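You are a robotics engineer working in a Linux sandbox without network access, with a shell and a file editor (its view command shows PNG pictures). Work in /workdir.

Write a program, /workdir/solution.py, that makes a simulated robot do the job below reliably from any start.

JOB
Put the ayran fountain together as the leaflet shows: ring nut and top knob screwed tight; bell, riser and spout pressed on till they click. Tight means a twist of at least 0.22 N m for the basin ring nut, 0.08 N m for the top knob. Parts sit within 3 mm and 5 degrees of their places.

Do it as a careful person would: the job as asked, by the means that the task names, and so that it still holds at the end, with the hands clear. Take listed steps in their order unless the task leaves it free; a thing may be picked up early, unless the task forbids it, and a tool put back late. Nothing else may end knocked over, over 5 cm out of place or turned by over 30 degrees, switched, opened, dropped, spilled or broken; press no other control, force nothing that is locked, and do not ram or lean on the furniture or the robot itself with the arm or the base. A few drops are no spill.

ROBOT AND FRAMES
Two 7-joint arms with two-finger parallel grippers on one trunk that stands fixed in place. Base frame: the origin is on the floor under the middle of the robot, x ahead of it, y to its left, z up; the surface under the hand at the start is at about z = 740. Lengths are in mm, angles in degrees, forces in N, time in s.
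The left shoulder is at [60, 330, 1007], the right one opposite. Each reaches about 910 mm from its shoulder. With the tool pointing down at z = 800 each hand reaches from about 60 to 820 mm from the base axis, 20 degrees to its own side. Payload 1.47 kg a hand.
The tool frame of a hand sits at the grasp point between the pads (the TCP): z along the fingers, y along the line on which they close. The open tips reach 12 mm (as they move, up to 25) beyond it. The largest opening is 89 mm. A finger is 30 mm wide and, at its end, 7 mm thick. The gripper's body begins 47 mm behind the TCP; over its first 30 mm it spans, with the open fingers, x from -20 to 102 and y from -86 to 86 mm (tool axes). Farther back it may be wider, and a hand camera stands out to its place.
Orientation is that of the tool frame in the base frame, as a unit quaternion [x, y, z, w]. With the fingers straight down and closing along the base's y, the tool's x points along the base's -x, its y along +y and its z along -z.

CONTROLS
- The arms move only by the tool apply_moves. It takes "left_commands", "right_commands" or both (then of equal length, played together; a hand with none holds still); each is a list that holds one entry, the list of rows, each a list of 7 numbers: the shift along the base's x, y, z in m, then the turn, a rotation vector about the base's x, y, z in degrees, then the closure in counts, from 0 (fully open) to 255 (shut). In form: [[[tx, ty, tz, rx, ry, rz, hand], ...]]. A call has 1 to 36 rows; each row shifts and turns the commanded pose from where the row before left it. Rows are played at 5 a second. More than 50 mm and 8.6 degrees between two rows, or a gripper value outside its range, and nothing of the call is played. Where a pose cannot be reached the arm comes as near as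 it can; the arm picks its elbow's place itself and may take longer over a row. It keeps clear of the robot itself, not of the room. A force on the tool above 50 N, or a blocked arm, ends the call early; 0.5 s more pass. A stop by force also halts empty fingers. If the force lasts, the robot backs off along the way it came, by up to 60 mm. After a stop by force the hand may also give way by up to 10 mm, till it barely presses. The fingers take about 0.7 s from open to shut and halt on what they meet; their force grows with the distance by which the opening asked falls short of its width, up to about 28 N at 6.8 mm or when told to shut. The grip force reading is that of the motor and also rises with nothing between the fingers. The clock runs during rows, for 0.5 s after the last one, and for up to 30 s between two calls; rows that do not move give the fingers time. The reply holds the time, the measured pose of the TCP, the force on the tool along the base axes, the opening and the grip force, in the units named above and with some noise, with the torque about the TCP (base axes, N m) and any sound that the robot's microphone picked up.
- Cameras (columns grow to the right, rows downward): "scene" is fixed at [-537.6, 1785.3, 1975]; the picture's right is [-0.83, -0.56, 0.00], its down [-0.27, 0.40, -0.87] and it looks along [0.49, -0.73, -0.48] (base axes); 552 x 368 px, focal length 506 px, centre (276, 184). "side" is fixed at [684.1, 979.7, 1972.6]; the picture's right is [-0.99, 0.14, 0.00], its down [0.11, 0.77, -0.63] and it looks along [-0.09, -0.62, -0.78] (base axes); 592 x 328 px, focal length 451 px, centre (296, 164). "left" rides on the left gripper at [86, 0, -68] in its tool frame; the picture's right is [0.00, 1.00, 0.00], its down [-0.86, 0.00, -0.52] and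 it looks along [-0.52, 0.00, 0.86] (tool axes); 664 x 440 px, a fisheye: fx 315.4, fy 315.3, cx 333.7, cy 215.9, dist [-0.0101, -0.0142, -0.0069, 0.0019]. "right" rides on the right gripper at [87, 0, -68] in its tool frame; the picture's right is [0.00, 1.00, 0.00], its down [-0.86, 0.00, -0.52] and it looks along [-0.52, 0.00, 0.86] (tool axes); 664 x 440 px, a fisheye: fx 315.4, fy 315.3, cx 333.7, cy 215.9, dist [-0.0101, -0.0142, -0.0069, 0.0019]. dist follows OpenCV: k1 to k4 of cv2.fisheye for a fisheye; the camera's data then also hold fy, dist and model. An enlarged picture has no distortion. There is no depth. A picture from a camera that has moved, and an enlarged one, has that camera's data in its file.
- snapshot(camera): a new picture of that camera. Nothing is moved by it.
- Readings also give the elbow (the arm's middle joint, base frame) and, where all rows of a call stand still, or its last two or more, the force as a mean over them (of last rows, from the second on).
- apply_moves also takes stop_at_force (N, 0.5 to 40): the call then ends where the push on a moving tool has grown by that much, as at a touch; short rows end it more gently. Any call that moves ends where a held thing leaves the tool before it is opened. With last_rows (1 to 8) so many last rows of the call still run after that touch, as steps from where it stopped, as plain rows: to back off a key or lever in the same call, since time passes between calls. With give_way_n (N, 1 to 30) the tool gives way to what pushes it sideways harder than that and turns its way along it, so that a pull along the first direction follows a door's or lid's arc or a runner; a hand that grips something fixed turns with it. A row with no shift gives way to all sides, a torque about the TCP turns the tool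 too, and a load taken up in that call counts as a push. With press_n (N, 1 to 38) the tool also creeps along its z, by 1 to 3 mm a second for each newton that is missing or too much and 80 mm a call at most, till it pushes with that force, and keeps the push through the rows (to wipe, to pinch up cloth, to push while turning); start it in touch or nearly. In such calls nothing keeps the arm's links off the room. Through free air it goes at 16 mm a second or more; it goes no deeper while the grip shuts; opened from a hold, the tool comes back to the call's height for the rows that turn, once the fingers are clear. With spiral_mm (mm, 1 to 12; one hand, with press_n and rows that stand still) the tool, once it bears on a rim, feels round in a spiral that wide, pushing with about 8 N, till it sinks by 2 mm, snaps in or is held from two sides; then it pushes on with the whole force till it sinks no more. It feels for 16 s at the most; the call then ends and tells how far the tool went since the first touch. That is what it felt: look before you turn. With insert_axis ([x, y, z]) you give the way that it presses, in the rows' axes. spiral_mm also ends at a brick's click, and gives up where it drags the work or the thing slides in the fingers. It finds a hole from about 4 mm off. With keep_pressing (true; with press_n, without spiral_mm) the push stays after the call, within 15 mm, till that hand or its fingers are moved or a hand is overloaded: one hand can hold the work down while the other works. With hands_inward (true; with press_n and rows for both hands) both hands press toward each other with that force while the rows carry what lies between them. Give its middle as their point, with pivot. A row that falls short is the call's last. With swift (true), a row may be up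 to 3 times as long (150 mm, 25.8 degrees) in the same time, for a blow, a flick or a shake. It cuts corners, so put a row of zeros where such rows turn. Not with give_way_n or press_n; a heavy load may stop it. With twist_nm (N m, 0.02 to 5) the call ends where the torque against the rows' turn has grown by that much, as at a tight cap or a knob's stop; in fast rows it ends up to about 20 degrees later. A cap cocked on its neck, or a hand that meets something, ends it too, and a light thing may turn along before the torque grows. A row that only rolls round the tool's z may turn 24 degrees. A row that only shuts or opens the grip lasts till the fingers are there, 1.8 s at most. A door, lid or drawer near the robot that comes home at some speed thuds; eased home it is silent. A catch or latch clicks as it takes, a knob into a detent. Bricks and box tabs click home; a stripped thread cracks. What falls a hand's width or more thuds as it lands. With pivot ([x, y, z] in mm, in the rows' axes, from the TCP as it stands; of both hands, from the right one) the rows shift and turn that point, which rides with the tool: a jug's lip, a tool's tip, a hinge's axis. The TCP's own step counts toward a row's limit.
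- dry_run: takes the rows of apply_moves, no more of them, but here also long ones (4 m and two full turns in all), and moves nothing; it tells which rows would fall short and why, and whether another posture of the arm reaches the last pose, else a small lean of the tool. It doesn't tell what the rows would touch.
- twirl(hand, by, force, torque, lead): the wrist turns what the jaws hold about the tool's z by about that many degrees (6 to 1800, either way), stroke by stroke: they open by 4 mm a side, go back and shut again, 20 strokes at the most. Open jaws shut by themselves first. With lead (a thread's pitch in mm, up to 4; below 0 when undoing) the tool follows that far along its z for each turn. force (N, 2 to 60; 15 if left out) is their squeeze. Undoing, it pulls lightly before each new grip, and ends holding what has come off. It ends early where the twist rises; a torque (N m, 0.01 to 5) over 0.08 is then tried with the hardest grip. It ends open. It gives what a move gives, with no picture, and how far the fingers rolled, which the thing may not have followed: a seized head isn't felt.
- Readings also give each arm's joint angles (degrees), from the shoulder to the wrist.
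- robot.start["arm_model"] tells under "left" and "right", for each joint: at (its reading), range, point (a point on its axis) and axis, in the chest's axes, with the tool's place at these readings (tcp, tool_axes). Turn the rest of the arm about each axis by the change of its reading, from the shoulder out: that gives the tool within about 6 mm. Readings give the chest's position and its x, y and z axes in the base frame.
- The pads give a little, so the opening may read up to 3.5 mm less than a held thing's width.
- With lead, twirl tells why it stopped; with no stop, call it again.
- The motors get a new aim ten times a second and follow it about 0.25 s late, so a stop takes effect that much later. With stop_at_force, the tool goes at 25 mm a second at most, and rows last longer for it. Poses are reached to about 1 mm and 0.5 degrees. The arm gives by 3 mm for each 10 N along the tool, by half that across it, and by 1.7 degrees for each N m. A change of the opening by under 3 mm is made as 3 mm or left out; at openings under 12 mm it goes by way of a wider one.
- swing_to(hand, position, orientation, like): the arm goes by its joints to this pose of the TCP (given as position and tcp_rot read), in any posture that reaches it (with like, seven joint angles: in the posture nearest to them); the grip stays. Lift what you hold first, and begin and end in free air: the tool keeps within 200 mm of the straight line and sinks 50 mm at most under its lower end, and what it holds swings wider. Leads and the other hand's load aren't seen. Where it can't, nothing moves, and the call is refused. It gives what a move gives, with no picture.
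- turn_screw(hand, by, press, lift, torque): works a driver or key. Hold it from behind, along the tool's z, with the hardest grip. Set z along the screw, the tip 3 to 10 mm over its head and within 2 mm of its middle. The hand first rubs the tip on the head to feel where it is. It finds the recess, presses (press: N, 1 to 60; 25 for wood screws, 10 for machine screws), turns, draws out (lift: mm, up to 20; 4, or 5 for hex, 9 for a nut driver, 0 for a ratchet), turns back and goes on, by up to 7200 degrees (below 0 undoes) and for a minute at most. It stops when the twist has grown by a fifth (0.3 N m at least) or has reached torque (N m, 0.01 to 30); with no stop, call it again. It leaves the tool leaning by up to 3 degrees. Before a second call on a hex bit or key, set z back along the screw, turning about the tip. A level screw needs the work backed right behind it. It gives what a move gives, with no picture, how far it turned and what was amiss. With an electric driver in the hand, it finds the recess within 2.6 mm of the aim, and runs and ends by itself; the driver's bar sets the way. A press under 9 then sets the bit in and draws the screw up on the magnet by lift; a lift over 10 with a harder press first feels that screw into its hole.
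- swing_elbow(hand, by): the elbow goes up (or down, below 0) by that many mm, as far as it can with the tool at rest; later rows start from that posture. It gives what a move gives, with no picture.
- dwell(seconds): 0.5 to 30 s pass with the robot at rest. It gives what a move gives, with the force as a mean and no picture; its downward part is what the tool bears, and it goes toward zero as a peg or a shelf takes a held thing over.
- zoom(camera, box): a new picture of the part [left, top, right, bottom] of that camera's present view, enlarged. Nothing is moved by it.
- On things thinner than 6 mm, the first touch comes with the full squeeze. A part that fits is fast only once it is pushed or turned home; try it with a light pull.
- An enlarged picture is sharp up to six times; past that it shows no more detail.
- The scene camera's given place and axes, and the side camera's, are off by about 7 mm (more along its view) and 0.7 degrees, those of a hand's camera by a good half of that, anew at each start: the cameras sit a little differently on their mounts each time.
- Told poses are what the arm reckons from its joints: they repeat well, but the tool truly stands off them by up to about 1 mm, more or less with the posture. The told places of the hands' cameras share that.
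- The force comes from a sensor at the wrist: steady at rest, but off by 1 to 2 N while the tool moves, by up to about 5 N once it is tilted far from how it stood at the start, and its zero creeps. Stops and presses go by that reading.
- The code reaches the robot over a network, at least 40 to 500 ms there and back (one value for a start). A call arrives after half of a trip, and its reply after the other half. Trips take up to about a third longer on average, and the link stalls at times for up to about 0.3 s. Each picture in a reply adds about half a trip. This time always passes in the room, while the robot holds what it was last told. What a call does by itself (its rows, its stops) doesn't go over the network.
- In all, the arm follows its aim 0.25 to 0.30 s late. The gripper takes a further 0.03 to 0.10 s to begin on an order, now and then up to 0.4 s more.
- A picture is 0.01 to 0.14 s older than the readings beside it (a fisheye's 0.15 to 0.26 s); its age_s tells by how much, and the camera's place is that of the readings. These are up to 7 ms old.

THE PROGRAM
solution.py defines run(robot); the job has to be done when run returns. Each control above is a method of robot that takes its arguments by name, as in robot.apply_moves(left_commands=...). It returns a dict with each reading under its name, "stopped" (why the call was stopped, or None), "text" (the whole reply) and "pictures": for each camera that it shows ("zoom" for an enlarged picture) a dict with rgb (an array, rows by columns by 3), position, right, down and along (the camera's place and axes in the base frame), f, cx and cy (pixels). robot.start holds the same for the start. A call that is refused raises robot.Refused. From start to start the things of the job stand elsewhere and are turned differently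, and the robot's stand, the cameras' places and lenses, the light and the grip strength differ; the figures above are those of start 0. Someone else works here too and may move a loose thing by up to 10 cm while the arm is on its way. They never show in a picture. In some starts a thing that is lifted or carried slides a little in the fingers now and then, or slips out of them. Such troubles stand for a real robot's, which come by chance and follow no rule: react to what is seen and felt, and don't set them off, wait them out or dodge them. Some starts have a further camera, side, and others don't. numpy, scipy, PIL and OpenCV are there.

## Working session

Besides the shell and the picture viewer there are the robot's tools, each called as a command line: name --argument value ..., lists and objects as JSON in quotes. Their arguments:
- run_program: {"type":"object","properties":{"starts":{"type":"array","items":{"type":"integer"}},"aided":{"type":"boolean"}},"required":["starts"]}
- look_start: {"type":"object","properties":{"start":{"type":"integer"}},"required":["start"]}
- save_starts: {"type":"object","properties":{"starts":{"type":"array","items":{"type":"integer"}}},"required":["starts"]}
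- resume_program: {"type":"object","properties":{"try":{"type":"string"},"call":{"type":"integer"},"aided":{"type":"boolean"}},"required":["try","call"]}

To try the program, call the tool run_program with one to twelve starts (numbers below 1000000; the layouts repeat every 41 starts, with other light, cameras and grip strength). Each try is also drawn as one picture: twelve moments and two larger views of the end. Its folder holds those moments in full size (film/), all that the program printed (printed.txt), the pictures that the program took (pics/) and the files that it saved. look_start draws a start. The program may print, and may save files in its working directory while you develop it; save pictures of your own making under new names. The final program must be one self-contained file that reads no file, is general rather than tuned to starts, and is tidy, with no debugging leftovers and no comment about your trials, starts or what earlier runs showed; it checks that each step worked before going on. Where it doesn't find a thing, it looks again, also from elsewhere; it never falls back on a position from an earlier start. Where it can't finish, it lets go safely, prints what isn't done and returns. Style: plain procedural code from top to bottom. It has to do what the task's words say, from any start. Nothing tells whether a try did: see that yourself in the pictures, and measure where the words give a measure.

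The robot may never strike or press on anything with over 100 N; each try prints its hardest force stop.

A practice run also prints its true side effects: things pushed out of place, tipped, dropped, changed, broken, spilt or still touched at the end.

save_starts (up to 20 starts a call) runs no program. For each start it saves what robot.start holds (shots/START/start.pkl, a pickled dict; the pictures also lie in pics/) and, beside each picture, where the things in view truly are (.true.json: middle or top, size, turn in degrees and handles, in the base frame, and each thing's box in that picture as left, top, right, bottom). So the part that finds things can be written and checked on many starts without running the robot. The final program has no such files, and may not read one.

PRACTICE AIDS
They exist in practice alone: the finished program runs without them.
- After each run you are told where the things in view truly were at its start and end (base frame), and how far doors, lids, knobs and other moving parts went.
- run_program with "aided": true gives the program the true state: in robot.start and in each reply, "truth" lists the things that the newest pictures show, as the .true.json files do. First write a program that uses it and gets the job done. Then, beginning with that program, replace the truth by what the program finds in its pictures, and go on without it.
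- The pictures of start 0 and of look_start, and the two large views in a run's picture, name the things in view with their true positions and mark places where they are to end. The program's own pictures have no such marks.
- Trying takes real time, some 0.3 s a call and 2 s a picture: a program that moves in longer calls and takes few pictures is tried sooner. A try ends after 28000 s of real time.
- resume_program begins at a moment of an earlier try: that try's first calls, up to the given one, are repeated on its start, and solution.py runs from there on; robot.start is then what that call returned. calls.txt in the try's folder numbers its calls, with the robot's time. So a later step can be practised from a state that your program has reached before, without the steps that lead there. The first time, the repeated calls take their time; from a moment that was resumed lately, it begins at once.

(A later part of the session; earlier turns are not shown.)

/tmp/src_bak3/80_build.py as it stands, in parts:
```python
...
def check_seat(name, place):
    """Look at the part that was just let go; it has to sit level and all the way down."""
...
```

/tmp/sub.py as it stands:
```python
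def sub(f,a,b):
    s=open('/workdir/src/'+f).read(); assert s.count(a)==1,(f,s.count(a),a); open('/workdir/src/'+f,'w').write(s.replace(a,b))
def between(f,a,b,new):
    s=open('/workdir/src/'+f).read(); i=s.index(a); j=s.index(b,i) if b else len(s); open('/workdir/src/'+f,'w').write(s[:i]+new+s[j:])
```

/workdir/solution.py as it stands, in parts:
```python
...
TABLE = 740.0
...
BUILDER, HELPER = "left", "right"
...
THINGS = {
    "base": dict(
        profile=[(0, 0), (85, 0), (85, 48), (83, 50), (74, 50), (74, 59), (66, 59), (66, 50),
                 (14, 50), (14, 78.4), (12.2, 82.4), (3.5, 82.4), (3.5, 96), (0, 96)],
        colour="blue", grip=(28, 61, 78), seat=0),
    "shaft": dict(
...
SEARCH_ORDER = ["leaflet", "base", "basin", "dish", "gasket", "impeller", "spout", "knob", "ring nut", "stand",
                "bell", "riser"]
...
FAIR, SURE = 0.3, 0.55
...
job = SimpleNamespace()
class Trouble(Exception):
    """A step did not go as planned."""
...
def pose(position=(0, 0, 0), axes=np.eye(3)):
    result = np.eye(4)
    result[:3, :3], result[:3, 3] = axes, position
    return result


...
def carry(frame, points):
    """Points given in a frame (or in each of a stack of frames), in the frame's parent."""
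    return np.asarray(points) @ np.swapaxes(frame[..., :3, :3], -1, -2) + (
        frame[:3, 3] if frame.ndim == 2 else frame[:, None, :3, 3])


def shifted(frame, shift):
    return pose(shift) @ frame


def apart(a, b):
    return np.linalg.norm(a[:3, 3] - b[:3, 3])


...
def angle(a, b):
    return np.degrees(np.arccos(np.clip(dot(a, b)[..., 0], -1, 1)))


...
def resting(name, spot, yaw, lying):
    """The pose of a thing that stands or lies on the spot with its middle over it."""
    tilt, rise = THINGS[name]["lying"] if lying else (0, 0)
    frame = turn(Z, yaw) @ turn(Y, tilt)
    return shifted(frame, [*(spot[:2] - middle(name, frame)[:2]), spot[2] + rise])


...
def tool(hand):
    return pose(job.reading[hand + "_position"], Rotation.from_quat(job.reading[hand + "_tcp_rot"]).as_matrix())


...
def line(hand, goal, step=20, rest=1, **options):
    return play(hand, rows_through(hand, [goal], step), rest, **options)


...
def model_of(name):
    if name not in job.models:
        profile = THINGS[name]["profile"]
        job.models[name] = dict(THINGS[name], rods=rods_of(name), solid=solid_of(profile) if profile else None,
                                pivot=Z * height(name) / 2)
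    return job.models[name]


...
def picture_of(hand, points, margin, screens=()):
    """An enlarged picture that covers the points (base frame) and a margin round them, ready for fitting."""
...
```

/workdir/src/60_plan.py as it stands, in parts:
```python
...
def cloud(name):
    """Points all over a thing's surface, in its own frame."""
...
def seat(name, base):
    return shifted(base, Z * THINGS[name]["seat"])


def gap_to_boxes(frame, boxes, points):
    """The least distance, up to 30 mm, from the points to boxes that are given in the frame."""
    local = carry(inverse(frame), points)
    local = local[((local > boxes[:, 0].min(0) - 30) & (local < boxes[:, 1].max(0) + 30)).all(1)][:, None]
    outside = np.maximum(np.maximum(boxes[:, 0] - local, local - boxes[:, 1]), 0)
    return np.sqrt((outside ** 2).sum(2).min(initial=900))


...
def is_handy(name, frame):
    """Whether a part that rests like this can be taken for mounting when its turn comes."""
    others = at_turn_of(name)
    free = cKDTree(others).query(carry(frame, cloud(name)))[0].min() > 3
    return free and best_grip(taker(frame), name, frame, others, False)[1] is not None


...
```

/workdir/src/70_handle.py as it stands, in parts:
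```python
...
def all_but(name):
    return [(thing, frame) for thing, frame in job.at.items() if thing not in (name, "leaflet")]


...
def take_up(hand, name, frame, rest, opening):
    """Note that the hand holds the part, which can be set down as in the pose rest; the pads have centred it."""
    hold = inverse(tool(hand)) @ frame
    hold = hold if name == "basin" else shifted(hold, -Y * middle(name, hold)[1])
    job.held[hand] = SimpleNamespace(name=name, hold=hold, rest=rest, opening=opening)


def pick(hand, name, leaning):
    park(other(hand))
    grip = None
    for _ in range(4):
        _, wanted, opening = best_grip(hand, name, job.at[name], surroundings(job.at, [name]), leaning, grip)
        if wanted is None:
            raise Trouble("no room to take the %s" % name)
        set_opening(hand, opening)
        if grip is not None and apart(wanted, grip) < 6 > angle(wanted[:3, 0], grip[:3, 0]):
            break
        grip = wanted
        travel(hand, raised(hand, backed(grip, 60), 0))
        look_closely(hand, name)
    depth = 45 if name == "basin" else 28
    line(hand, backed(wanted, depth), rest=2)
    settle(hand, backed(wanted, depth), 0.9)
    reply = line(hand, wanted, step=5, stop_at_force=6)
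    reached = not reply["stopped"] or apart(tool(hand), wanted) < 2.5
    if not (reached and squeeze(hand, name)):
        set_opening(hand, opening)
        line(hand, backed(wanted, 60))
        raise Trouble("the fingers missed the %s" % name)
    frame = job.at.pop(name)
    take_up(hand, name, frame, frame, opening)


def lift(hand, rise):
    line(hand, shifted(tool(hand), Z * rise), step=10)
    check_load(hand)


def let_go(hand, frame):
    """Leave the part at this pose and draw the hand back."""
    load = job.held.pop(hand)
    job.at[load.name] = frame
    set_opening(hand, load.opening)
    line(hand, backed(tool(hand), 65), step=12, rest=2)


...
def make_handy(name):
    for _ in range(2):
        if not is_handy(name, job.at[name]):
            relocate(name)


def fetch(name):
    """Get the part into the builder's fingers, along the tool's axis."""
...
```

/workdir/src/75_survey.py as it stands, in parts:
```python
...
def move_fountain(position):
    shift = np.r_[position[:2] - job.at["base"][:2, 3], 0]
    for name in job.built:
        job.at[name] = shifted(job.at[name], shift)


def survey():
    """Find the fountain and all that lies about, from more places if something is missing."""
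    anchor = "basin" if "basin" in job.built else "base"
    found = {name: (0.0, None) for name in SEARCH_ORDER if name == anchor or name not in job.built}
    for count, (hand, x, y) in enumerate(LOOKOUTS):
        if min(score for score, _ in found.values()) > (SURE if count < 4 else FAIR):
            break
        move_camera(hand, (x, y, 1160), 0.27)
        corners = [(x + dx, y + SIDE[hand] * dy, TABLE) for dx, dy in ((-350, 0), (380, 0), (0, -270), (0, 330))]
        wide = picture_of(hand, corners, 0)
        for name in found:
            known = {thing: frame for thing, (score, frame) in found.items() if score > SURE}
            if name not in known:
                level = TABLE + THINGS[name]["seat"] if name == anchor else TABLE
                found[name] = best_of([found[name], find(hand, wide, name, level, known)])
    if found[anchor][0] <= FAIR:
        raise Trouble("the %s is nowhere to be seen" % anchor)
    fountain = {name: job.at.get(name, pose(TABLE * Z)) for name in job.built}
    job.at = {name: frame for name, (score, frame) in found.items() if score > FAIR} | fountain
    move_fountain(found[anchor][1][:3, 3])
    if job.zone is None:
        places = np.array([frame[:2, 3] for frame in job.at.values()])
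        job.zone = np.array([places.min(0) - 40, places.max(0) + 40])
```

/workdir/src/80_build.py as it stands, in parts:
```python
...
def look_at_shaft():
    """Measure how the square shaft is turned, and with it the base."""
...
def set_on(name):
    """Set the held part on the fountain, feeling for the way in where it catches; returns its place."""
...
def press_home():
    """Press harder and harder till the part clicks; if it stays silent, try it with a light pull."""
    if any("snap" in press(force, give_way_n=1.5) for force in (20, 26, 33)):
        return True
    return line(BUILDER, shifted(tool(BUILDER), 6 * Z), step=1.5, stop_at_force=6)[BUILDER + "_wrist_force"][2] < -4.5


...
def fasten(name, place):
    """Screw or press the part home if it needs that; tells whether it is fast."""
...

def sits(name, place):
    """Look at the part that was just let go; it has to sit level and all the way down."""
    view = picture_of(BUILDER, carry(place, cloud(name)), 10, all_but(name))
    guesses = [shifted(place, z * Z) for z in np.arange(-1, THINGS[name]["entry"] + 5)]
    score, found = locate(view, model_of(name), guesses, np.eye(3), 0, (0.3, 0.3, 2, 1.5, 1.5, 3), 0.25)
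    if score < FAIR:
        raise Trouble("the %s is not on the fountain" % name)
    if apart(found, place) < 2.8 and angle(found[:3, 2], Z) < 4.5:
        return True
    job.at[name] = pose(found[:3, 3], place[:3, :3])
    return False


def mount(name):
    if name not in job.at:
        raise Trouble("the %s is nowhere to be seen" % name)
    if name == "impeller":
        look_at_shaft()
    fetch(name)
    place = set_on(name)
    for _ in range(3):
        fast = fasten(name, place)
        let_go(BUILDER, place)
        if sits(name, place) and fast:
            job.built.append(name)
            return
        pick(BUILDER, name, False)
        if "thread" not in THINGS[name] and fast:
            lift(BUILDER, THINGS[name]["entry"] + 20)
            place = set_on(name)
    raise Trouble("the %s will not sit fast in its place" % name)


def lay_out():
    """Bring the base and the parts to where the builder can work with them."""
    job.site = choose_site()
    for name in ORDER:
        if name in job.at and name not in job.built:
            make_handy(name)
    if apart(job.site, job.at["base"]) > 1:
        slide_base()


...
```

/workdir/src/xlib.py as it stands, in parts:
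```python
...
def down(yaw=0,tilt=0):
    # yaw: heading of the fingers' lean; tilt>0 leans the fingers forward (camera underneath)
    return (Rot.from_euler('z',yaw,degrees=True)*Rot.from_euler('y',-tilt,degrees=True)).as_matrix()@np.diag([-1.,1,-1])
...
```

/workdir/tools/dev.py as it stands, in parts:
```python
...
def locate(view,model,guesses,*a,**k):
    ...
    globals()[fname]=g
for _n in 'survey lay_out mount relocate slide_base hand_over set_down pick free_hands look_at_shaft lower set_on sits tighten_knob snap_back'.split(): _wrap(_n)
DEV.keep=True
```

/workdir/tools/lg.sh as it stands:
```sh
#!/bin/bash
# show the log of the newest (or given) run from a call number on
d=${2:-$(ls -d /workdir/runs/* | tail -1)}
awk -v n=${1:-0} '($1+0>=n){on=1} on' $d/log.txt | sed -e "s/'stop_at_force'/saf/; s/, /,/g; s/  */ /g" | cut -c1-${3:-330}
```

resume_program --try "029_start0" --call 375 --aided true

```text
start 0: the program ran to its end; ended at 1053 s after 45 calls; force stops 0; side effects: af finial is still touched; picture: runs/036_start0/film.png
truly, at the start (base frame, mm): fountain base middle [687.0, 117.0, 788.0], turned 91.0 degrees; basin gasket middle [430.0, -79.0, 744.0], turned -171.0 degrees; copper basin middle [588.0, 370.0, 770.0], turned -16.0 degrees; pump impeller middle [331.0, 254.0, 749.0], turned -152.0 degrees; foam dish middle [613.0, -281.0, 756.0], turned 1.0 degrees; basin ring nut middle [446.0, 58.0, 748.0], turned 100.0 degrees; pump bell middle [564.0, -170.0, 770.0], turned -60.0 degrees; riser tube middle [579.0, -55.0, 753.0], turned 21.0 degrees; twin spout middle [830.0, -232.0, 754.0], turned 92.0 degrees; top knob middle [538.0, -386.0, 751.0], turned 99.0 degrees; tube stand middle [655.0, -125.0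, 751.0], turned -90.0 degrees
truly, at the end (base frame, mm): fountain base middle [654.0, 129.0, 788.0], turned 86.0 degrees; copper basin middle [654.0, 128.0, 829.0], turned -52.0 degrees; foam dish middle [654.0, 129.0, 901.0], turned 85.0 degrees; pump bell middle [654.0, 129.0, 834.0], turned -80.0 degrees; twin spout middle [654.0, 129.0, 945.0], turned 99.0 degrees; top knob middle [654.0, 129.0, 972.0], turned 30.0 degrees; leaflet middle [954.0, 60.0, 873.0], turned -93.0 degrees; tube stand middle [655.0, -125.0, 751.0], turned -90.0 degrees
```

```bash
cd /workdir; tools/lg.sh 386 "" 290 | sed "s/ E \[[^]]*\]//; s/{'to': [^}]*}//; s/TRUE //; s/ J \[[-0-9,]*\]//"
```

```text
386 t1001 apply l 1 [654.4,128.7,982.8] F [-0.4,0.0,-0.4] T [0.01,-0.09,0.01] w 33.6 g 0.0 | 
387 t1008 swing l  [654.4,129.0,983.5] F [-0.3,0.2,-0.3] T [-0.01,-0.08,0.0] w 33.6 g 0.1 | 
388 t1009 dwell r {'seconds': 0.5} [299.7,-390.0,1080.9] F [-0.2,0.3,-0.1] T [-0.03,-0.05,-0.02] w 33.6 g 0.1 | 
389 t1011 apply l 1 [654.3,128.8,983.6] F [-0.6,-0.3,-0.3] T [0.04,-0.09,0.0] w 22.9 g 28.0 | 
390 t1012 apply l 5 [654.3,128.8,983.6] F [-0.7,-0.6,-0.7] T [0.07,-0.1,0.0] w 22.9 g 28.1 | 
391 t1014 apply l 5 [654.3,129.2,983.6] F [-1.1,-2.6,-0.7] T [-0.04,-0.1,0.01] w 22.9 g 28.1 | 
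392 t1016 apply l 5 [654.3,129.2,983.6] F [-1.2,-2.5,-0.5] T [-0.05,-0.12,0.0] w 22.9 g 27.4 | 
393 t1018 apply l 5 [654.3,129.2,983.6] F [-1.1,-3.0,-0.4] T [-0.03,-0.12,0.01] w 22.9 g 28.9 | 
394 t1020 apply l 5 [654.0,131.3,983.1] F [-0.4,-0.8,-0.3] T [-0.13,-0.08,0.01] w 22.9 g 27.7 | heard: pop
bell [654.0,130.0,833.0] yaw -82.0 tilt 0 [802.0,863.0]
knob [654.0,131.0,970.0] yaw 24.0 tilt 0 [956.0,984.0]
397 t1022 swing l  [654.3,129.8,983.1] F [-1.3,0.8,-0.2] T [0.1,-0.14,0.0] w 22.9 g 27.7 | 
>> snap_back call 397
398 t1023 apply l 1 [654.7,129.1,983.1] F [-1.2,1.0,0.1] T [0.05,-0.1,0.01] w 22.9 g 27.6 | 
399 t1024 apply l 2 [654.6,129.4,991.6] F [-0.4,-0.2,-3.6] T [0.05,-0.1,0.01] w 22.9 g 27.5 | 
400 t1026 apply l {saf: 6} 7 [654.7,129.2,984.8] F [-1.0,-0.3,1.5] T [0.06,-0.11,0.02] w 22.9 g 27.6 | 
401 t1029 apply l {'press_n': 20,'give_way_n': 1.5} 8 [656.4,128.1,983.3] F [-0.5,-0.4,15.9] T [-0.04,-0.13,-0.02] w 22.5 g 27.8 | 
402 t1030 swing l  [655.8,128.1,983.9] F [-0.8,0.2,0.3] T [-0.03,-0.1,0.0] w 22.5 g 27.5 | 
403 t1032 apply l {'press_n': 26,'give_way_n': 1.5} 8 [656.6,127.6,978.5] F [-3.2,1.2,19.7] T [-0.06,0.01,-0.02] w 22.1 g 27.2 | 
404 t1033 swing l  [656.7,127.7,978.5] F [-0.8,-0.1,-1.4] T [0.01,-0.15,0.01] w 22.1 g 28.0 | 
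405 t1036 apply l {'press_n': 33,'give_way_n': 1.5} 8 [657.4,127.2,978.2] F [-4.5,1.7,28.4] T [-0.2,0.03,0.02] w 22.1 g 27.9 | 
406 t1037 swing l  [657.1,127.1,978.3] F [-1.1,-0.1,-1.8] T [0.02,-0.16,0.01] w 22.1 g 28.1 | 
407 t1039 apply l {saf: 6} 6 [657.4,126.9,984.1] F [-0.7,0.0,-4.2] T [0.0,-0.12,0.0] w 22.1 g 27.8 | 
RES False
bell [656.0,129.0,839.0] yaw -80.0 tilt 1 [808.0,870.0]
knob [657.0,127.0,976.0] yaw 30.0 tilt 1 [962.0,990.0]
spout [657.0,128.0,950.0] yaw 99.0 tilt 1 [931.0,968.0]
411 t1042 apply l 1 [657.4,126.9,984.4] F [-0.6,0.0,-0.5] T [0.01,-0.12,0.0] w 33.2 g 0.0 | 
412 t1043 swing l  [654.5,129.3,983.1] F [-0.3,-0.1,0.1] T [0.03,-0.08,0.0] w 33.2 g 0.0 | 
413 t1044 dwell r {'seconds': 0.5} [299.7,-389.9,1080.7] F [-0.2,0.9,0.4] T [-0.13,-0.05,-0.01] w 33.6 g 0.0 | 
414 t1046 apply l 1 [654.5,129.0,983.2] F [-0.4,-0.3,-0.1] T [0.03,-0.07,0.0] w 22.5 g 27.3 | 
PULL
415 t1048 apply l {saf: 6} 6 [654.5,129.1,989.3] F [-0.3,0.0,-3.6] T [-0.01,-0.08,-0.01] w 22.5 g 27.5 | 
bell [654.0,129.0,840.0] yaw -81.0 tilt 0 [810.0,871.0]
417 t1049 apply l 1 [654.5,129.2,989.5] F [-0.8,-0.2,-0.2] T [0.04,-0.15,0.01] w 33.6 g 0.1 | 
418 t1050 swing l  [653.8,128.4,983.9] F [-0.6,0.2,-0.2] T [-0.01,-0.12,0.01] w 33.6 g 0.0 | 
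419 t1052 dwell r {'seconds': 0.5} [299.7,-390.0,1080.7] F [0.0,0.5,0.4] T [-0.07,-0.01,-0.02] w 33.6 g 0.0 | 
420 t1053 apply l 1 [653.9,128.5,983.8] F [-0.5,0.2,-0.3] T [-0.02,-0.09,0.01] w 22.1 g 28.1 | 
```

```bash
cd /workdir
cat > /tmp/e3.py <<'E'
exec(open('/tmp/sub.py').read())
between('80_build.py','def sits(name, place):','def lay_out():','''def check_seat(name, place):
    """Look at the part that was just let go; it has to sit level and all the way down."""
    view = picture_of(BUILDER, carry(place, cloud(name)), 10, all_but(name))
    guesses = [shifted(place, z * Z) for z in np.arange(-1, THINGS[name]["entry"] + 5)]
    score, found = locate(view, model_of(name), guesses, np.eye(3), 0, (0.3, 0.3, 2, 1.5, 1.5, 3), 0.25)
    if score < FAIR:
        del job.at[name]
        raise Trouble("the %s is not on the fountain" % name)
    if apart(found, place) > 2.8 or angle(found[:3, 2], Z) > 4.5:
        job.at[name] = pose(found[:3, 3], place[:3, :3])
        raise Trouble("the %s does not sit in its place" % name)


def mount(name):
    if name not in job.at:
        raise Trouble("the %s is nowhere to be seen" % name)
    if name == "impeller" and not is_on(name):
        look_at_shaft()
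    if is_on(name) and "thread" in THINGS[name]:
        pick(BUILDER, name, False)
        place = seat(name, job.at["base"])
    else:
        fetch(name)
        place = set_on(name)
    try:
        fast = fasten(name, place)
    finally:
        let_go(BUILDER, place)
    check_seat(name, place)
    if not fast:
        raise Trouble("the %s is not fast" % name)
    job.built.append(name)


''')
sub('80_build.py','''    return line(BUILDER, shifted(tool(BUILDER), 6 * Z), step=1.5, stop_at_force=6)[BUILDER + "_wrist_force"][2] < -4.5
''','''    pressed = tool(BUILDER)
    line(BUILDER, shifted(pressed, 6 * Z), step=1.5, stop_at_force=6)
    fast = apart(tool(BUILDER), pressed) < 2.5
    line(BUILDER, pressed, step=1.5, stop_at_force=6)
    return fast
''')
sub('60_plan.py','''def gap_to_boxes(''','''def is_on(name):
    """Whether the thing was last seen on the fountain's axis."""
    return name in job.at and np.linalg.norm((job.at[name] - job.at["base"])[:2, 3]) < 8


def gap_to_boxes(''')
sub('70_handle.py','''        if not is_handy(name, job.at[name]):''','''        if not (is_on(name) or is_handy(name, job.at[name])):''')
sub('70_handle.py','''    take_up(hand, name, frame, frame, opening)
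''','''    take_up(hand, name, frame, shifted(frame, Z * (TABLE - carry(frame, cloud(name))[:, 2].min())), opening)
''')
sub('70_handle.py','''    pick(BUILDER, name, False)
    lift(BUILDER, 45)
''','''    rise = THINGS[name]["entry"] + 25 if is_on(name) else 45
    pick(BUILDER, name, False)
    lift(BUILDER, rise)
''')
sub('75_survey.py','''    found = {name: (0.0, None) for name in SEARCH_ORDER if name == anchor or name not in job.built}
''','''    fountain = {name: frame for name, frame in job.at.items() if is_on(name)} or {"base": pose(TABLE * Z)}
    found = {name: (0.0, None) for name in SEARCH_ORDER if name == anchor or name not in fountain}
''')
sub('75_survey.py','''    fountain = {name: job.at.get(name, pose(TABLE * Z)) for name in job.built}
''','')
sub('75_survey.py','''    for name in job.built:
        job.at[name] = shifted(job.at[name], shift)''','''    for name in list(filter(is_on, job.at)):
        job.at[name] = shifted(job.at[name], shift)''')
E
python3 /tmp/e3.py; sed -i 's/ set_on sits / set_on check_seat /' tools/dev.py; tools/b.sh + </dev/null; python3 - <<'E'
import sys; sys.path.insert(0,'/workdir')
import solution as S, numpy as np
for n in ('riser','spout','knob','gasket'):
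    f=S.resting(n,np.array([0,0,740.]),0,'lying' in S.THINGS[n]); S.job.clouds={}
    print(n,S.carry(f,S.cloud(n))[:,2].min())
E
sed -n '/^def survey/,/^def told_camera/p' solution.py
```

```text
riser 739.7178923970449
spout 740.0
knob 740.6999999999999
gasket 740.0
def survey():
    """Find the fountain and all that lies about, from more places if something is missing."""
    anchor = "basin" if "basin" in job.built else "base"
    fountain = {name: frame for name, frame in job.at.items() if is_on(name)} or {"base": pose(TABLE * Z)}
    found = {name: (0.0, None) for name in SEARCH_ORDER if name == anchor or name not in fountain}
    for count, (hand, x, y) in enumerate(LOOKOUTS):
        if min(score for score, _ in found.values()) > (SURE if count < 4 else FAIR):
            break
        move_camera(hand, (x, y, 1160), 0.27)
        corners = [(x + dx, y + SIDE[hand] * dy, TABLE) for dx, dy in ((-350, 0), (380, 0), (0, -270), (0, 330))]
        wide = picture_of(hand, corners, 0)
        for name in found:
            known = {thing: frame for thing, (score, frame) in found.items() if score > SURE}
            if name not in known:
                level = TABLE + THINGS[name]["seat"] if name == anchor else TABLE
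                found[name] = best_of([found[name], find(hand, wide, name, level, known)])
    if found[anchor][0] <= FAIR:
        raise Trouble("the %s is nowhere to be seen" % anchor)
    job.at = {name: frame for name, (score, frame) in found.items() if score > FAIR} | fountain
    move_fountain(found[anchor][1][:3, 3])
    if job.zone is None:
        places = np.array([frame[:2, 3] for frame in job.at.values()])
        job.zone = np.array([places.min(0) - 40, places.max(0) + 40])


# ------------------------------------------------------------------ building
def look_at_host(name):
    """Measure the part that takes the held one, and with it where the fountain stands."""
    host = THINGS[name]["host"]
    near_top = np.linalg.norm(cloud(host) - Z * height(host), axis=1) < (200 if name in ("gasket", "basin") else 50)
    view = picture_of(BUILDER, carry(job.at[host], cloud(host)[near_top]), 10,
                      [(name, load_pose(BUILDER))] + all_but(host))
    score, found = locate(view, model_of(host), [job.at[host]], np.eye(3), 7, (2, 2, 0.5, 0, 0, 2), 0.7)
    if score < FAIR:
        raise Trouble("the %s is not where it was" % host)
    move_fountain(found[:3, 3])


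def look_at_shaft():
    """Measure how the square shaft is turned, and with it the base."""
    base = job.at["base"]
    park(HELPER)
    travel(BUILDER, rolled(BUILDER, base[:3, 3] + 150 * Z, -Z, 0))
    view = picture_of(BUILDER, carry(base, [82 * Z, 96 * Z]), 12)
    guesses = [base @ turn(Z, yaw) for yaw in range(-45, 45, 5)]
    score, found = locate(view, dict(model_of("shaft"), profile=[]), guesses, np.eye(3), 3, (1, 1, 0.3, 0, 0, 3), 0.3)
    if score < FAIR:
        raise Trouble("the shaft cannot be made out")
    job.at["base"] = pose(base[:3, 3], found[:3, :3])


def seating_turn(name):
    """The turn about the fountain's axis at which the arm can best set the part in its place."""
    hold, points = job.held[BUILDER].hold, surroundings(job.at, job.built)
    options = []
    for yaw in range(0, 360, 90 if name == "impeller" else 15):
        low = seat(name, job.at["base"]) @ turn(Z, yaw) @ inverse(hold)
        high = shifted(low, Z * (THINGS[name]["entry"] + 30))
        cost = (25 * max(strain(BUILDER, low), strain(BUILDER, high)) ** 2 + 0.03 * abs(roll_of(BUILDER, low))
                + 3 * max(0, 20 - room(BUILDER, low, width(BUILDER), points)))
        options.append((-cost, turn(Z, yaw)))
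    return best_of(options)[1]


def line_up(name):
    """Bring the held part over its place till it nearly meets the fountain; returns that place."""
    spin, entry = seating_turn(name), THINGS[name]["entry"]
    aside = {"basin": 140, "dish": 50}.get(name, 25)
    hover = shifted(seat(name, job.at["base"]) @ spin, Z * (entry + 38)) @ inverse(job.held[BUILDER].hold)
    travel(BUILDER, raised(BUILDER, shifted(hover, -aside * hover[:3, 0]), 0))
    if not look_in_hand(BUILDER):
        raise Trouble("the %s does not sit in the fingers as it should" % name)
    look_at_host(name)
    place = seat(name, job.at["base"]) @ spin
    goal = place @ inverse(job.held[BUILDER].hold)
    line(BUILDER, shifted(goal, Z * (entry + 25)), step=12)
    line(BUILDER, shifted(goal, Z * (entry + 4)), step=5, rest=2, stop_at_force=5)
    settle(BUILDER, shifted(goal, Z * (entry + 4)))
    check_load(BUILDER)
    return place


def above(place):
    """How far the held part is above its place."""
    return load_pose(BUILDER)[2, 3] - place[2, 3]


def lower(name, place):
    """Lower the held part till it bears on something; tells whether it went on as far as it should."""
    depth = above(place) + 2
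    count = int(depth / 3) + 1
    play(BUILDER, [[0, 0, -depth / count / 1000, 0, 0, 0]] * count, 2, stop_at_force=9 if name == "basin" else 6)
    return above(place) < THINGS[name].get("thread", (2,))[0] + 2


def press(force, **options):
    """Press straight down and tell what was heard; the commanded pose is then brought back to the tool."""
    text = play(BUILDER, [], 8, press_n=force, insert_axis=[0, 0, -1], **options)["text"]
    swing(BUILDER, tool(BUILDER), job.reading[BUILDER + "_joint angles"])
    return text


def set_on(name):
    """Set the held part on the fountain, feeling for the way in where it catches; returns its place."""
    for feeling in [dict(give_way_n=1.5), dict(spiral_mm=3)] * 2:
        place = line_up(name)
        if lower(name, place):
            return place
        press(8, **feeling)
        if lower(name, place):
            return place
        lift(BUILDER, THINGS[name]["entry"] + 20 - above(place))
    raise Trouble("the %s does not go on" % name)


def press_home():
    """Press harder and harder till the part clicks; if it stays silent, try it with a light pull."""
    if any("snap" in press(force, give_way_n=1.5) for force in (20, 26, 33)):
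        return True
    pressed = tool(BUILDER)
    line(BUILDER, shifted(pressed, 6 * Z), step=1.5, stop_at_force=6)
    fast = apart(tool(BUILDER), pressed) < 2.5
    line(BUILDER, pressed, step=1.5, stop_at_force=6)
    return fast


def screw_nut(place):
    """Screw the ring nut tight; fingers in which it has slid first take a new grip round the thread."""
    thickness, low, _ = THINGS["ring nut"]["grip"]
    length, twist = THINGS["ring nut"]["thread"]
    grip = aimed(carry(place, Z * (length + low + 2.2 + tip(thickness))), -Z, tool(BUILDER)[:3, 0])
    if apart(tool(BUILDER), grip) > 1.5 or angle(tool(BUILDER)[:3, 2], -Z) > 1.5:
        set_opening(BUILDER, thickness + 8)
        line(BUILDER, grip, step=3, rest=2)
        settle(BUILDER, grip)
    for _ in range(6):
        if "torque asked for" in call("twirl", hand=BUILDER, by=1800, force=20, torque=twist, lead=1)["text"]:
            return True
    return False


def roll_wrist(position, roll):
    """Turn the builder's last joint alone; rows would stir the whole arm, and a jolt springs the bell off."""
    joints = job.reading[BUILDER + "_joint angles"]
    swing(BUILDER, aimed(position, -Z, (tool(BUILDER) @ turn(Z, joints[6] - roll))[:3, 0]), [*joints[:6], roll])


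def grip_knob(position):
    """Take a new grip on the knob, with the wrist turned all the way back."""
    set_opening(BUILDER, THINGS["knob"]["grip"][0] + 11)
    roll_wrist(position, 150)
    job.idle_twist = call("dwell", seconds=0.5)[BUILDER + "_ft_torque"][2]
    set_opening(BUILDER, 0)


def spout_heading():
    """Measure which way the spout's arms point."""
    frame = job.at["spout"]
    view = picture_of(BUILDER, [middle("spout", frame)], 55, [("knob", seat("knob", job.at["base"]))])
    guesses = [frame @ turn(Z, yaw) for yaw in range(0, 180, 6)]
    score, found = locate(view, dict(model_of("spout"), spins=[0]), guesses, np.eye(3), 2, (1, 1, 1, 0, 0, 4), 0.7)
    if score < FAIR:
        raise Trouble("the spout cannot be made out")
    job.at["spout"] = pose(frame[:3, 3], found[:3, :3])
    return heading(found[:3, 1])


def barrier():
    """A bearing from the fountain, and the helper's pose whose shut fingertips stop the spout's arm there."""
    points, options = surroundings(job.at, ["spout"]), []
    for bearing, roll in product(range(-200, -59, 10), (0, -30, 30)):
        frame = pose(job.at["spout"][:3, 3]) @ turn(Z, bearing)
        goal = backed(rolled(HELPER, carry(frame, (31, -15, 12)), frame[:3, :3] @ unit(-X - 0.36 * Z), roll), tip(0))
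        cost = (25 * max(strain(HELPER, goal), strain(HELPER, backed(goal, 80))) ** 2 + 0.02 * abs(roll)
                + 0.01 * abs(bearing + 100) + 2 * max(0, 20 - room(HELPER, goal, 0, points, 80)))
        options.append((-cost, bearing, goal))
    return best_of(options)[1:]


def turn_spout_near(position, bearing):
    """Turn the spout along with the knob till an arm is a little short of the bearing; the pads slip a lot at this."""
    for _ in range(10):
        grip_knob(position)
        ahead = (spout_heading() - bearing - 32) % 180
        if ahead < 30:
            return True
        roll_wrist(position, max(-150, 150 - 3 * (ahead - 12)))
    return False


def tighten_knob(position):
    """Give the knob its last turn while the helper keeps the spout from turning along; tells whether it is tight."""
    bearing, stop = barrier()
    if not turn_spout_near(position, bearing):
        return False
    set_opening(HELPER, 0)
    travel(HELPER, backed(stop, 80))
    line(HELPER, backed(stop, 25), rest=2)
    line(HELPER, stop, step=4, rest=2, stop_at_force=3)
    twist, wanted = 0, THINGS["knob"]["thread"][1]
    for roll in np.arange(147, 60, -1.5):
        roll_wrist(position, roll)
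        twist = max(twist, job.reading[BUILDER + "_ft_torque"][2] - job.idle_twist)
        if twist > wanted:
            break
    set_opening(BUILDER, THINGS["knob"]["grip"][0] + 11)
    line(HELPER, backed(stop, 80), step=8)
    park(HELPER)
    return twist > 0.85 * wanted


def screw_knob(place):
    """Run the knob down its thread stroke by stroke, then tighten it."""
    position = carry(place, Z * (6.5 + tip(THINGS["knob"]["grip"][0])))
    for strokes in (8, 2):
        for _ in range(strokes):
            grip_knob(position)
            roll_wrist(position - 0.8 * Z, -150)
        if tighten_knob(position):
            return True
    return False


def snap_back():
    """Lift the column, which has sprung loose with a pop, and press it home anew."""
    set_opening(BUILDER, 0)
    lift(BUILDER, 8)
    line(BUILDER, shifted(tool(BUILDER), -9 * Z), step=2, rest=2, stop_at_force=6)
    job.sprung = not press_home()
    return not job.sprung


def fasten(name, place):
    """Screw or press the part home if it needs that; tells whether it is fast."""
    if name == "ring nut":
        return screw_nut(place)
    if name == "knob" or "clicks" in THINGS[name]:
        return (screw_knob(place) if name == "knob" else press_home()) and (not job.sprung or snap_back())
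    return True


def check_seat(name, place):
    """Look at the part that was just let go; it has to sit level and all the way down."""
    view = picture_of(BUILDER, carry(place, cloud(name)), 10, all_but(name))
    guesses = [shifted(place, z * Z) for z in np.arange(-1, THINGS[name]["entry"] + 5)]
    score, found = locate(view, model_of(name), guesses, np.eye(3), 0, (0.3, 0.3, 2, 1.5, 1.5, 3), 0.25)
    if score < FAIR:
        del job.at[name]
        raise Trouble("the %s is not on the fountain" % name)
    if apart(found, place) > 2.8 or angle(found[:3, 2], Z) > 4.5:
        job.at[name] = pose(found[:3, 3], place[:3, :3])
        raise Trouble("the %s does not sit in its place" % name)


def mount(name):
    if name not in job.at:
        raise Trouble("the %s is nowhere to be seen" % name)
    if name == "impeller" and not is_on(name):
        look_at_shaft()
    if is_on(name) and "thread" in THINGS[name]:
        pick(BUILDER, name, False)
        place = seat(name, job.at["base"])
    else:
        fetch(name)
        place = set_on(name)
    try:
        fast = fasten(name, place)
    finally:
        let_go(BUILDER, place)
    check_seat(name, place)
    if not fast:
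        raise Trouble("the %s is not fast" % name)
    job.built.append(name)


def lay_out():
    """Bring the base and the parts to where the builder can work with them."""
    job.site = choose_site()
    for name in ORDER:
        if name in job.at and name not in job.built:
            make_handy(name)
    if apart(job.site, job.at["base"]) > 1:
        slide_base()


def free_hands():
    """Put down whatever is held and take both hands, open, out of the way."""
    for hand in (BUILDER, HELPER):
        if hand in job.held:
            set_down(hand)
        park(hand)
        set_opening(hand, OPEN)


def build():
    free_hands()
    survey()
    lay_out()
    for name in ORDER[len(job.built) - 1:]:
        mount(name)


def persist(work, tries):
    """Do the work, beginning anew from how things then stand whenever a step goes wrong."""
    for _ in range(tries):
        try:
            return work()
        except (Trouble, job.robot.Refused) as trouble:
            print("Starting over:", trouble)


def run(robot):
    begin(robot)
    for hand in (BUILDER, HELPER):
        calibrate(hand)
    persist(build, 10)
    persist(free_hands, 4)
    missing = [name for name in ORDER if name not in job.built]
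    print("Not mounted: " + ", ".join(missing) if missing else "The fountain is put together.")


# ---- dev harness
import pickle, os, sys, time
NAMES={"base":"fountain base","gasket":"basin gasket","basin":"copper basin","ring nut":"basin ring nut","impeller":"pump impeller","bell":"pump bell","riser":"riser tube","dish":"foam dish","spout":"twin spout","knob":"top knob","stand":"tube stand","leaflet":"leaflet"}
DEV=SimpleNamespace(n=0,truth={},pic=0,log=None,verbose=True,keep=False)
def log(*a):
    if DEV.log is None: DEV.log=open('log.txt','w')
    print(*a,file=DEV.log,flush=True)
def eat(r):
    tr=r.get('truth')
    if isinstance(tr,dict): tr=tr.get('things',tr)
    for t in tr or []: DEV.truth[t['name']]=t
_call=call
def call(control,**a):
    r=_call(control,**a); DEV.n+=1; eat(r)
    if control not in('zoom','snapshot'):
        h=a.get('hand') or ('left' if 'left_commands' in a else 'right')
        opts={k:v for k,v in a.items() if not k.endswith('commands') and k not in('hand','orientation','like','insert_axis')}
        if 'position' in opts: opts={'to':[round(x,1) for x in opts['position']]}
        extra=[l for l in r['text'].split('\n') if not l.startswith(('left_','right_','chest','time','left joints allow','right joints allow')) and l.strip()]
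        if h+'_position' in r:
            log(DEV.n,'t%.0f'%r['time'],control[:5],h[0],opts or '',len(a[h+'_commands'][0]) if control=='apply_moves' else '',r[h+'_position'],'F',r[h+'_wrist_force'],'T',r[h+'_ft_torque'],'w',r[h+'_gripper_width'],'g',r[h+'_finger_force'],'J',[round(x) for x in r[h+'_joint angles']],'E',[round(x) for x in r[h+'_elbow']],'|',' / '.join(extra).replace('the force on the tool changed by as much as was asked','TOUCH').replace("; the commanded pose now lies on the row's line, as far along as the tool got",'').replace('; the commanded pose is now the measured one',''))
        else: log(DEV.n,control,r['text'])
    return r
def overlay(view,model,frame,tag):
    im=view['rgb'].copy()
    try:
        p,_=outline(view,model,frame)
        for u,v in project(view,p): cv2.circle(im,(int(u*16),int(v*16)),20,(0,255,255),-1,cv2.LINE_AA,4)
    except Exception as e: log('overlay',e)
    cv2.putText(im,tag,(5,650),0,.7,(255,0,255),2)
    cv2.imwrite('o_%03d_%d.jpg'%(DEV.n,DEV.pic),im[...,::-1]); DEV.pic+=1
_locate=locate
def locate(view,model,guesses,*a,**k):
    s,f=_locate(view,model,guesses,*a,**k)
    name=[n for n,m in job.models.items() if m['solid'] is model['solid']]; who=sys._getframe(1).f_code.co_name
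    if DEV.verbose and f is not None and (who!='scan' or sys._getframe(2).f_code.co_name=='find' and a[-1]<2):
        g=guesses[0] if who=='look_in_hand' else guesses[len(guesses)//2]
        ax=tool(sys._getframe(1).f_locals['hand'])[:3,:3] if who=='look_in_hand' else np.eye(3)
        log(DEV.n,'FIT',who,name,'%.2f'%s,'at',f[:3,3].round(1),'moved',((f[:3,3]-g[:3,3])@ax).round(1),(turn_between(g,f)@ax).round(1))
        pickle.dump(dict(view={k:v for k,v in view.items() if k not in('smooth','fields','rgb')},png=cv2.imencode('.png',view['rgb'])[1],name=name,who=who,found=f,guess=g,score=s),open('v_%03d_%d.pkl'%(DEV.n,DEV.pic),'wb')) if DEV.keep else 0
        overlay(view,model,f,'%d %s %s %.2f'%(DEV.n,who,name,s))
    return s,f
def checkpoint(tag):
    log('== checkpoint',tag,'call',DEV.n)
    pickle.dump(({k:v for k,v in job.__dict__.items() if k!='robot'},DEV.n,DEV.truth),open('cp_%s.pkl'%tag.replace(' ','_'),'wb'))
def restore(robot,path):
    import glob; path=glob.glob('/workdir/runs/'+path)[0]
    d,DEV.n,DEV.truth=pickle.load(open(path,'rb')); job.__dict__.update(d); job.robot=robot; job.__dict__.setdefault('sprung',False); job.models={}; job.clouds={}
    log('restored',path,DEV.n,job.reading['time'],robot.start.get('time'))
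def seed_truth(robot,riser_heading):
    eat(robot.start)
    for n,tn in NAMES.items():
        if tn not in DEV.truth: continue
        t=DEV.truth[tn]; c=np.array(t['centre'],float)
        if n=='leaflet':
            F=pose([*c[:2],TABLE])@turn(Z,t['yaw']+90); job.at[n]=F@pose(-94*X); continue
        yaw={'spout':t['yaw']-90,'riser':riser_heading}.get(n,t['yaw'])
        job.at[n]=resting(n,np.r_[c[:2],TABLE],yaw,t['tilt']>45)
def true_of(n):
    eat(job.robot.snapshot(camera='scene')); DEV.n+=1
    t=DEV.truth[NAMES[n]]; log('TRUE',n,t['centre'],'yaw',t['yaw'],'tilt',t['tilt'],t['foot_top_z'])
def compare():
    for n,F in job.at.items():
        t=DEV.truth.get(NAMES[n])
        if t and n!='leaflet':
            log('CMP',n,'err',(middle(n,F)-t['centre']).round(1),'lies' if lies(F) else '','yaw %.0f'%heading(F[:3,2] if lies(F) else F[:3,0]),'true',t['yaw'])
        else: log('CMP',n,F[:3,3].round(0),'yaw %.1f'%heading(F[:3,0]), t and (t['centre'],t['yaw']))
def _wrap(fname):
    f=globals()[fname]
    def g(*a,**k):
        log('>>',fname,*[x for x in a if isinstance(x,(str,bool))],'call',DEV.n)
        if fname in('mount','survey','lay_out'): checkpoint(fname+'_'+''.join(x for x in a if isinstance(x,str))+'_%d'%DEV.n)
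        try: r=f(*a,**k)
        except Exception as e:
            if not getattr(e,'seen',0): e.seen=1; log('!!',fname,type(e).__name__,e)
            raise
        if fname=='survey': compare()
        if fname=='lay_out': log('SITE',job.site[:3,3].round(0),'yaw %.0f'%heading(job.at['base'][:3,0]))
        if fname=='look_at_shaft': log('SHAFT yaw %.1f'%heading(job.at['base'][:3,0]))
        if fname=='lower': log('ABOVE %.1f'%above(a[1]))
        return r
    globals()[fname]=g
for _n in 'survey lay_out mount relocate slide_base hand_over set_down pick free_hands look_at_shaft lower set_on check_seat tighten_knob snap_back'.split(): _wrap(_n)
DEV.keep=True
```

run_program --starts '[42,46,49,65,71,74]' --aided true

```text
start 42: the program ran to its end; ended at 741 s after 293 calls; force stops 0; side effects: af spout is still touched; picture: runs/037_start42/film.png
truly, at the start (base frame, mm): fountain base middle [641.0, 148.0, 788.0], turned -84.0 degrees; basin gasket middle [552.0, 425.0, 744.0], turned 168.0 degrees; copper basin middle [762.0, 383.0, 770.0], turned -2.0 degrees; pump impeller middle [622.0, 579.0, 749.0], turned 89.0 degrees; foam dish middle [566.0, -243.0, 756.0], turned 81.0 degrees; basin ring nut middle [515.0, 506.0, 748.0], turned 55.0 degrees; pump bell middle [505.0, 344.0, 770.0], turned 92.0 degrees; riser tube middle [511.0, -63.0, 753.0], turned 174.0 degrees; twin spout middle [437.0, 100.0, 754.0], turned -117.0 degrees; top knob middle [829.0, -178.0, 751.0], turned -32.0 degrees; tube stand middle [705.0, -25.0, 751.0], turned -90.0 degrees
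truly, at the end (base frame, mm): fountain base middle [641.0, 148.0, 788.0], turned -84.0 degrees; basin gasket middle [642.0, 148.0, 794.0], turned 123.0 degrees; copper basin middle [641.0, 147.0, 829.0], turned -17.0 degrees; pump impeller middle [642.0, 148.0, 831.0], turned 10.0 degrees; foam dish middle [642.0, 148.0, 900.0], turned 120.0 degrees; basin ring nut middle [641.0, 148.0, 810.0], turned 14.0 degrees; pump bell middle [641.0, 148.0, 833.0], turned 73.0 degrees; riser tube middle [641.0, 148.0, 894.0], turned -121.0 degrees; twin spout middle [437.0, 99.0, 1056.0], turned -117.0 degrees; top knob middle [654.0, -184.0, 752.0], turned -32.0 degrees; tube stand middle [705.0, -25.0, 751.0], turned -90.0 degrees
Starting over: it found no way there; nothing moved
Starting over: it found no way there; nothing moved
Starting over: it found no way there; nothing moved
Starting over: it found no way there; nothing moved
Starting over: it found no way there; nothing moved
Starting over: it found no way there; nothing moved
Starting over: it found no way there; nothing moved
Starting over: it found no way there; nothing moved
Starting over: it found no way there; nothing moved
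Starting over: it found no way there; nothing moved
Starting over: it found no way there; nothing moved
Starting over: it found no way there; nothing moved
Starting over: it found no way there; nothing moved
Starting over: it found no way there; nothing moved
Not mounted: spout, knob

start 46: the program ran to its end; ended at 853 s after 449 calls; force stops 0; side effects: none; picture: runs/037_start46/film.png
truly, at the start (base frame, mm): fountain base middle [470.0, -50.0, 788.0], turned -175.0 degrees; basin gasket middle [614.0, -38.0, 744.0], turned 77.0 degrees; copper basin middle [673.0, 214.0, 770.0], turned -108.0 degrees; pump impeller middle [496.0, 146.0, 749.0], turned 30.0 degrees; foam dish middle [605.0, -355.0, 756.0], turned 90.0 degrees; basin ring nut middle [335.0, 292.0, 748.0], turned -76.0 degrees; pump bell middle [786.0, -25.0, 770.0], turned 97.0 degrees; riser tube middle [769.0, -107.0, 753.0], turned -86.0 degrees; twin spout middle [434.0, -243.0, 754.0], turned -81.0 degrees; top knob middle [749.0, -175.0, 751.0], turned 172.0 degrees
truly, at the end (base frame, mm): fountain base middle [470.0, -50.0, 788.0], turned -175.0 degrees; basin gasket middle [616.0, -39.0, 744.0], turned 75.0 degrees; copper basin middle [673.0, 214.0, 770.0], turned -108.0 degrees; pump impeller middle [496.0, 146.0, 749.0], turned 30.0 degrees; foam dish middle [354.0, 146.0, 756.0], turned 150.0 degrees; basin ring nut middle [415.0, 304.0, 748.0], turned -76.0 degrees; pump bell middle [596.0, 64.0, 770.0], turned 37.0 degrees; riser tube middle [436.0, -395.0, 753.0], turned 4.0 degrees; twin spout middle [434.0, -243.0, 754.0], turned -81.0 degrees; top knob middle [657.0, -295.0, 752.0], turned 22.0 degrees
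Starting over: the fingers missed the gasket
Starting over: the fingers missed the gasket
Starting over: the fingers missed the gasket
Starting over: the fingers missed the gasket
Starting over: the fingers missed the gasket
Starting over: the fingers missed the gasket
Starting over: the fingers missed the gasket
Starting over: the fingers missed the gasket
Starting over: the fingers missed the gasket
Starting over: the fingers missed the gasket
Not mounted: gasket, basin, ring nut, impeller, bell, riser, dish, spout, knob

start 49: the program ran to its end; ended at 201 s after 116 calls; force stops 0; side effects: af gasket is still touched; picture: runs/037_start49/film.png
truly, at the start (base frame, mm): fountain base middle [364.0, -18.0, 788.0], turned 91.0 degrees; basin gasket middle [531.0, -2.0, 744.0], turned 31.0 degrees; copper basin middle [646.0, 324.0, 770.0], turned -101.0 degrees; pump impeller middle [472.0, 292.0, 749.0], turned -177.0 degrees; foam dish middle [763.0, -284.0, 756.0], turned -92.0 degrees; basin ring nut middle [757.0, 104.0, 748.0], turned 87.0 degrees; pump bell middle [755.0, -53.0, 770.0], turned 95.0 degrees; riser tube middle [648.0, 0.0, 753.0], turned -62.0 degrees; twin spout middle [621.0, -367.0, 754.0], turned 148.0 degrees; top knob middle [589.0, -237.0, 751.0], turned 61.0 degrees; tube stand middle [655.0, -125.0, 751.0], turned -90.0 degrees
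truly, at the end (base frame, mm): fountain base middle [364.0, -18.0, 788.0], turned 91.0 degrees; basin gasket middle [531.0, -2.0, 1050.0], turned 31.0 degrees; copper basin middle [646.0, 324.0, 770.0], turned -101.0 degrees; pump impeller middle [472.0, 292.0, 749.0], turned -177.0 degrees; foam dish middle [385.0, 199.0, 756.0], turned -92.0 degrees; basin ring nut middle [625.0, 99.0, 748.0], turned 148.0 degrees; pump bell middle [525.0, 139.0, 770.0], turned -175.0 degrees; riser tube middle [648.0, 0.0, 753.0], turned -62.0 degrees; twin spout middle [621.0, -367.0, 754.0], turned 148.0 degrees; top knob middle [589.0, -237.0, 751.0], turned 61.0 degrees; tube stand middle [655.0, -125.0, 751.0], turned -90.0 degrees
Starting over: it found no way there; nothing moved
Starting over: it found no way there; nothing moved
Starting over: it found no way there; nothing moved
Starting over: it found no way there; nothing moved
Starting over: it found no way there; nothing moved
Starting over: it found no way there; nothing moved
Starting over: it found no way there; nothing moved
Starting over: it found no way there; nothing moved
Starting over: it found no way there; nothing moved
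Starting over: it found no way there; nothing moved
Starting over: it found no way there; nothing moved
Starting over: it found no way there; nothing moved
Starting over: it found no way there; nothing moved
Starting over: it found no way there; nothing moved
Not mounted: gasket, basin, ring nut, impeller, bell, riser, dish, spout, knob

start 65: the program ran to its end; ended at 2801 s after 1305 calls; force stops 0; side effects: none; picture: runs/037_start65/film.png
truly, at the start (base frame, mm): fountain base middle [410.0, 234.0, 788.0], turned 0.0 degrees; basin gasket middle [477.0, 17.0, 744.0], turned 139.0 degrees; copper basin middle [728.0, 428.0, 770.0], turned -176.0 degrees; pump impeller middle [355.0, 379.0, 749.0], turned -38.0 degrees; foam dish middle [747.0, -241.0, 756.0], turned 29.0 degrees; basin ring nut middle [708.0, 186.0, 748.0], turned -119.0 degrees; pump bell middle [592.0, 90.0, 770.0], turned 163.0 degrees; riser tube middle [547.0, -142.0, 753.0], turned -24.0 degrees; twin spout middle [390.0, -181.0, 754.0], turned -142.0 degrees; top knob middle [558.0, 18.0, 751.0], turned -93.0 degrees; tube stand middle [655.0, -75.0, 751.0], turned -90.0 degrees
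truly, at the end (base frame, mm): fountain base middle [411.0, 234.0, 788.0], turned 0.0 degrees; basin gasket middle [410.0, 234.0, 794.0], turned -179.0 degrees; copper basin middle [410.0, 235.0, 829.0], turned 152.0 degrees; pump impeller middle [411.0, 234.0, 831.0], turned -90.0 degrees; foam dish middle [410.0, 234.0, 901.0], turned 67.0 degrees; basin ring nut middle [411.0, 234.0, 810.0], turned -133.0 degrees; pump bell middle [411.0, 234.0, 834.0], turned -56.0 degrees; riser tube middle [411.0, 234.0, 895.0], turned 17.0 degrees; twin spout middle [411.0, 234.0, 945.0], turned -85.0 degrees; top knob middle [411.0, 234.0, 967.0], turned 20.0 degrees
Starting over: the dish slipped out of the fingers
Starting over: the fingers missed the bell
Starting over: the riser does not sit in the fingers as it should
Starting over: the knob is not fast
Starting over: the knob is not fast
Starting over: the knob is not fast
Starting over: the knob is not fast
Starting over: the knob is not fast
Starting over: the knob is not fast
Starting over: the fingers missed the knob
Not mounted: knob

start 71: the program ran to its end; ended at 1276 s after 662 calls; force stops 0; side effects: none; picture: runs/037_start71/film.png
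truly, at the start (base frame, mm): fountain base middle [714.0, -128.0, 788.0], turned 57.0 degrees; basin gasket middle [500.0, -267.0, 744.0], turned 3.0 degrees; copper basin middle [626.0, 267.0, 770.0], turned -161.0 degrees; pump impeller middle [459.0, -191.0, 749.0], turned 43.0 degrees; foam dish middle [382.0, -397.0, 756.0], turned -16.0 degrees; basin ring nut middle [563.0, 65.0, 748.0], turned 132.0 degrees; pump bell middle [766.0, -351.0, 770.0], turned 164.0 degrees; riser tube middle [434.0, -559.0, 753.0], turned -125.0 degrees; twin spout middle [658.0, -438.0, 754.0], turned 146.0 degrees; top knob middle [531.0, -440.0, 751.0], turned 112.0 degrees
truly, at the end (base frame, mm): fountain base middle [550.0, -74.0, 788.0], turned 44.0 degrees; basin gasket middle [551.0, -74.0, 794.0], turned 77.0 degrees; copper basin middle [551.0, -74.0, 829.0], turned 169.0 degrees; pump impeller middle [550.0, -74.0, 831.0], turned 43.0 degrees; foam dish middle [551.0, -74.0, 900.0], turned 101.0 degrees; basin ring nut middle [550.0, -74.0, 810.0], turned 106.0 degrees; pump bell middle [550.0, -74.0, 833.0], turned -79.0 degrees; riser tube middle [550.0, -74.0, 894.0], turned -88.0 degrees; twin spout middle [550.0, -74.0, 945.0], turned 146.0 degrees; top knob middle [531.0, -440.0, 751.0], turned 112.0 degrees
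Starting over: the fingers missed the gasket
Starting over: the fingers missed the gasket
Starting over: the fingers missed the gasket
Starting over: the fingers missed the gasket
Starting over: the fingers missed the gasket
Starting over: the fingers missed the gasket
Starting over: the fingers missed the gasket
Starting over: the spout is not fast
Starting over: the spout is not fast
Starting over: the spout is not fast
Not mounted: spout, knob

start 74: the program ran to its end; ended at 501 s after 271 calls; force stops 0; side effects: none; picture: runs/037_start74/film.png
truly, at the start (base frame, mm): fountain base middle [619.0, 65.0, 788.0], turned 179.0 degrees; basin gasket middle [494.0, 294.0, 744.0], turned 142.0 degrees; copper basin middle [757.0, 306.0, 770.0], turned 99.0 degrees; pump impeller middle [776.0, 92.0, 749.0], turned 171.0 degrees; foam dish middle [688.0, -372.0, 756.0], turned -138.0 degrees; basin ring nut middle [475.0, -92.0, 748.0], turned -122.0 degrees; pump bell middle [481.0, -189.0, 770.0], turned -176.0 degrees; riser tube middle [581.0, -142.0, 753.0], turned -131.0 degrees; twin spout middle [781.0, -53.0, 754.0], turned 8.0 degrees; top knob middle [414.0, 2.0, 751.0], turned 117.0 degrees
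truly, at the end (base frame, mm): fountain base middle [619.0, 65.0, 788.0], turned 179.0 degrees; basin gasket middle [494.0, 294.0, 744.0], turned 142.0 degrees; copper basin middle [757.0, 306.0, 770.0], turned 99.0 degrees; pump impeller middle [776.0, 92.0, 749.0], turned 171.0 degrees; foam dish middle [688.0, -372.0, 756.0], turned -138.0 degrees; basin ring nut middle [475.0, -92.0, 748.0], turned -122.0 degrees; pump bell middle [481.0, -189.0, 770.0], turned -176.0 degrees; riser tube middle [581.0, -142.0, 753.0], turned -131.0 degrees; twin spout middle [781.0, -53.0, 754.0], turned 8.0 degrees; top knob middle [414.0, 2.0, 751.0], turned 117.0 degrees
Starting over: no room to take the impeller
Starting over: no room to take the impeller
Starting over: no room to take the impeller
Starting over: no room to take the impeller
Starting over: no room to take the impeller
Starting over: no room to take the impeller
Starting over: no room to take the impeller
Starting over: no room to take the impeller
Starting over: no room to take the impeller
Starting over: no room to take the impeller
Not mounted: gasket, basin, ring nut, impeller, bell, riser, dish, spout, knob
```

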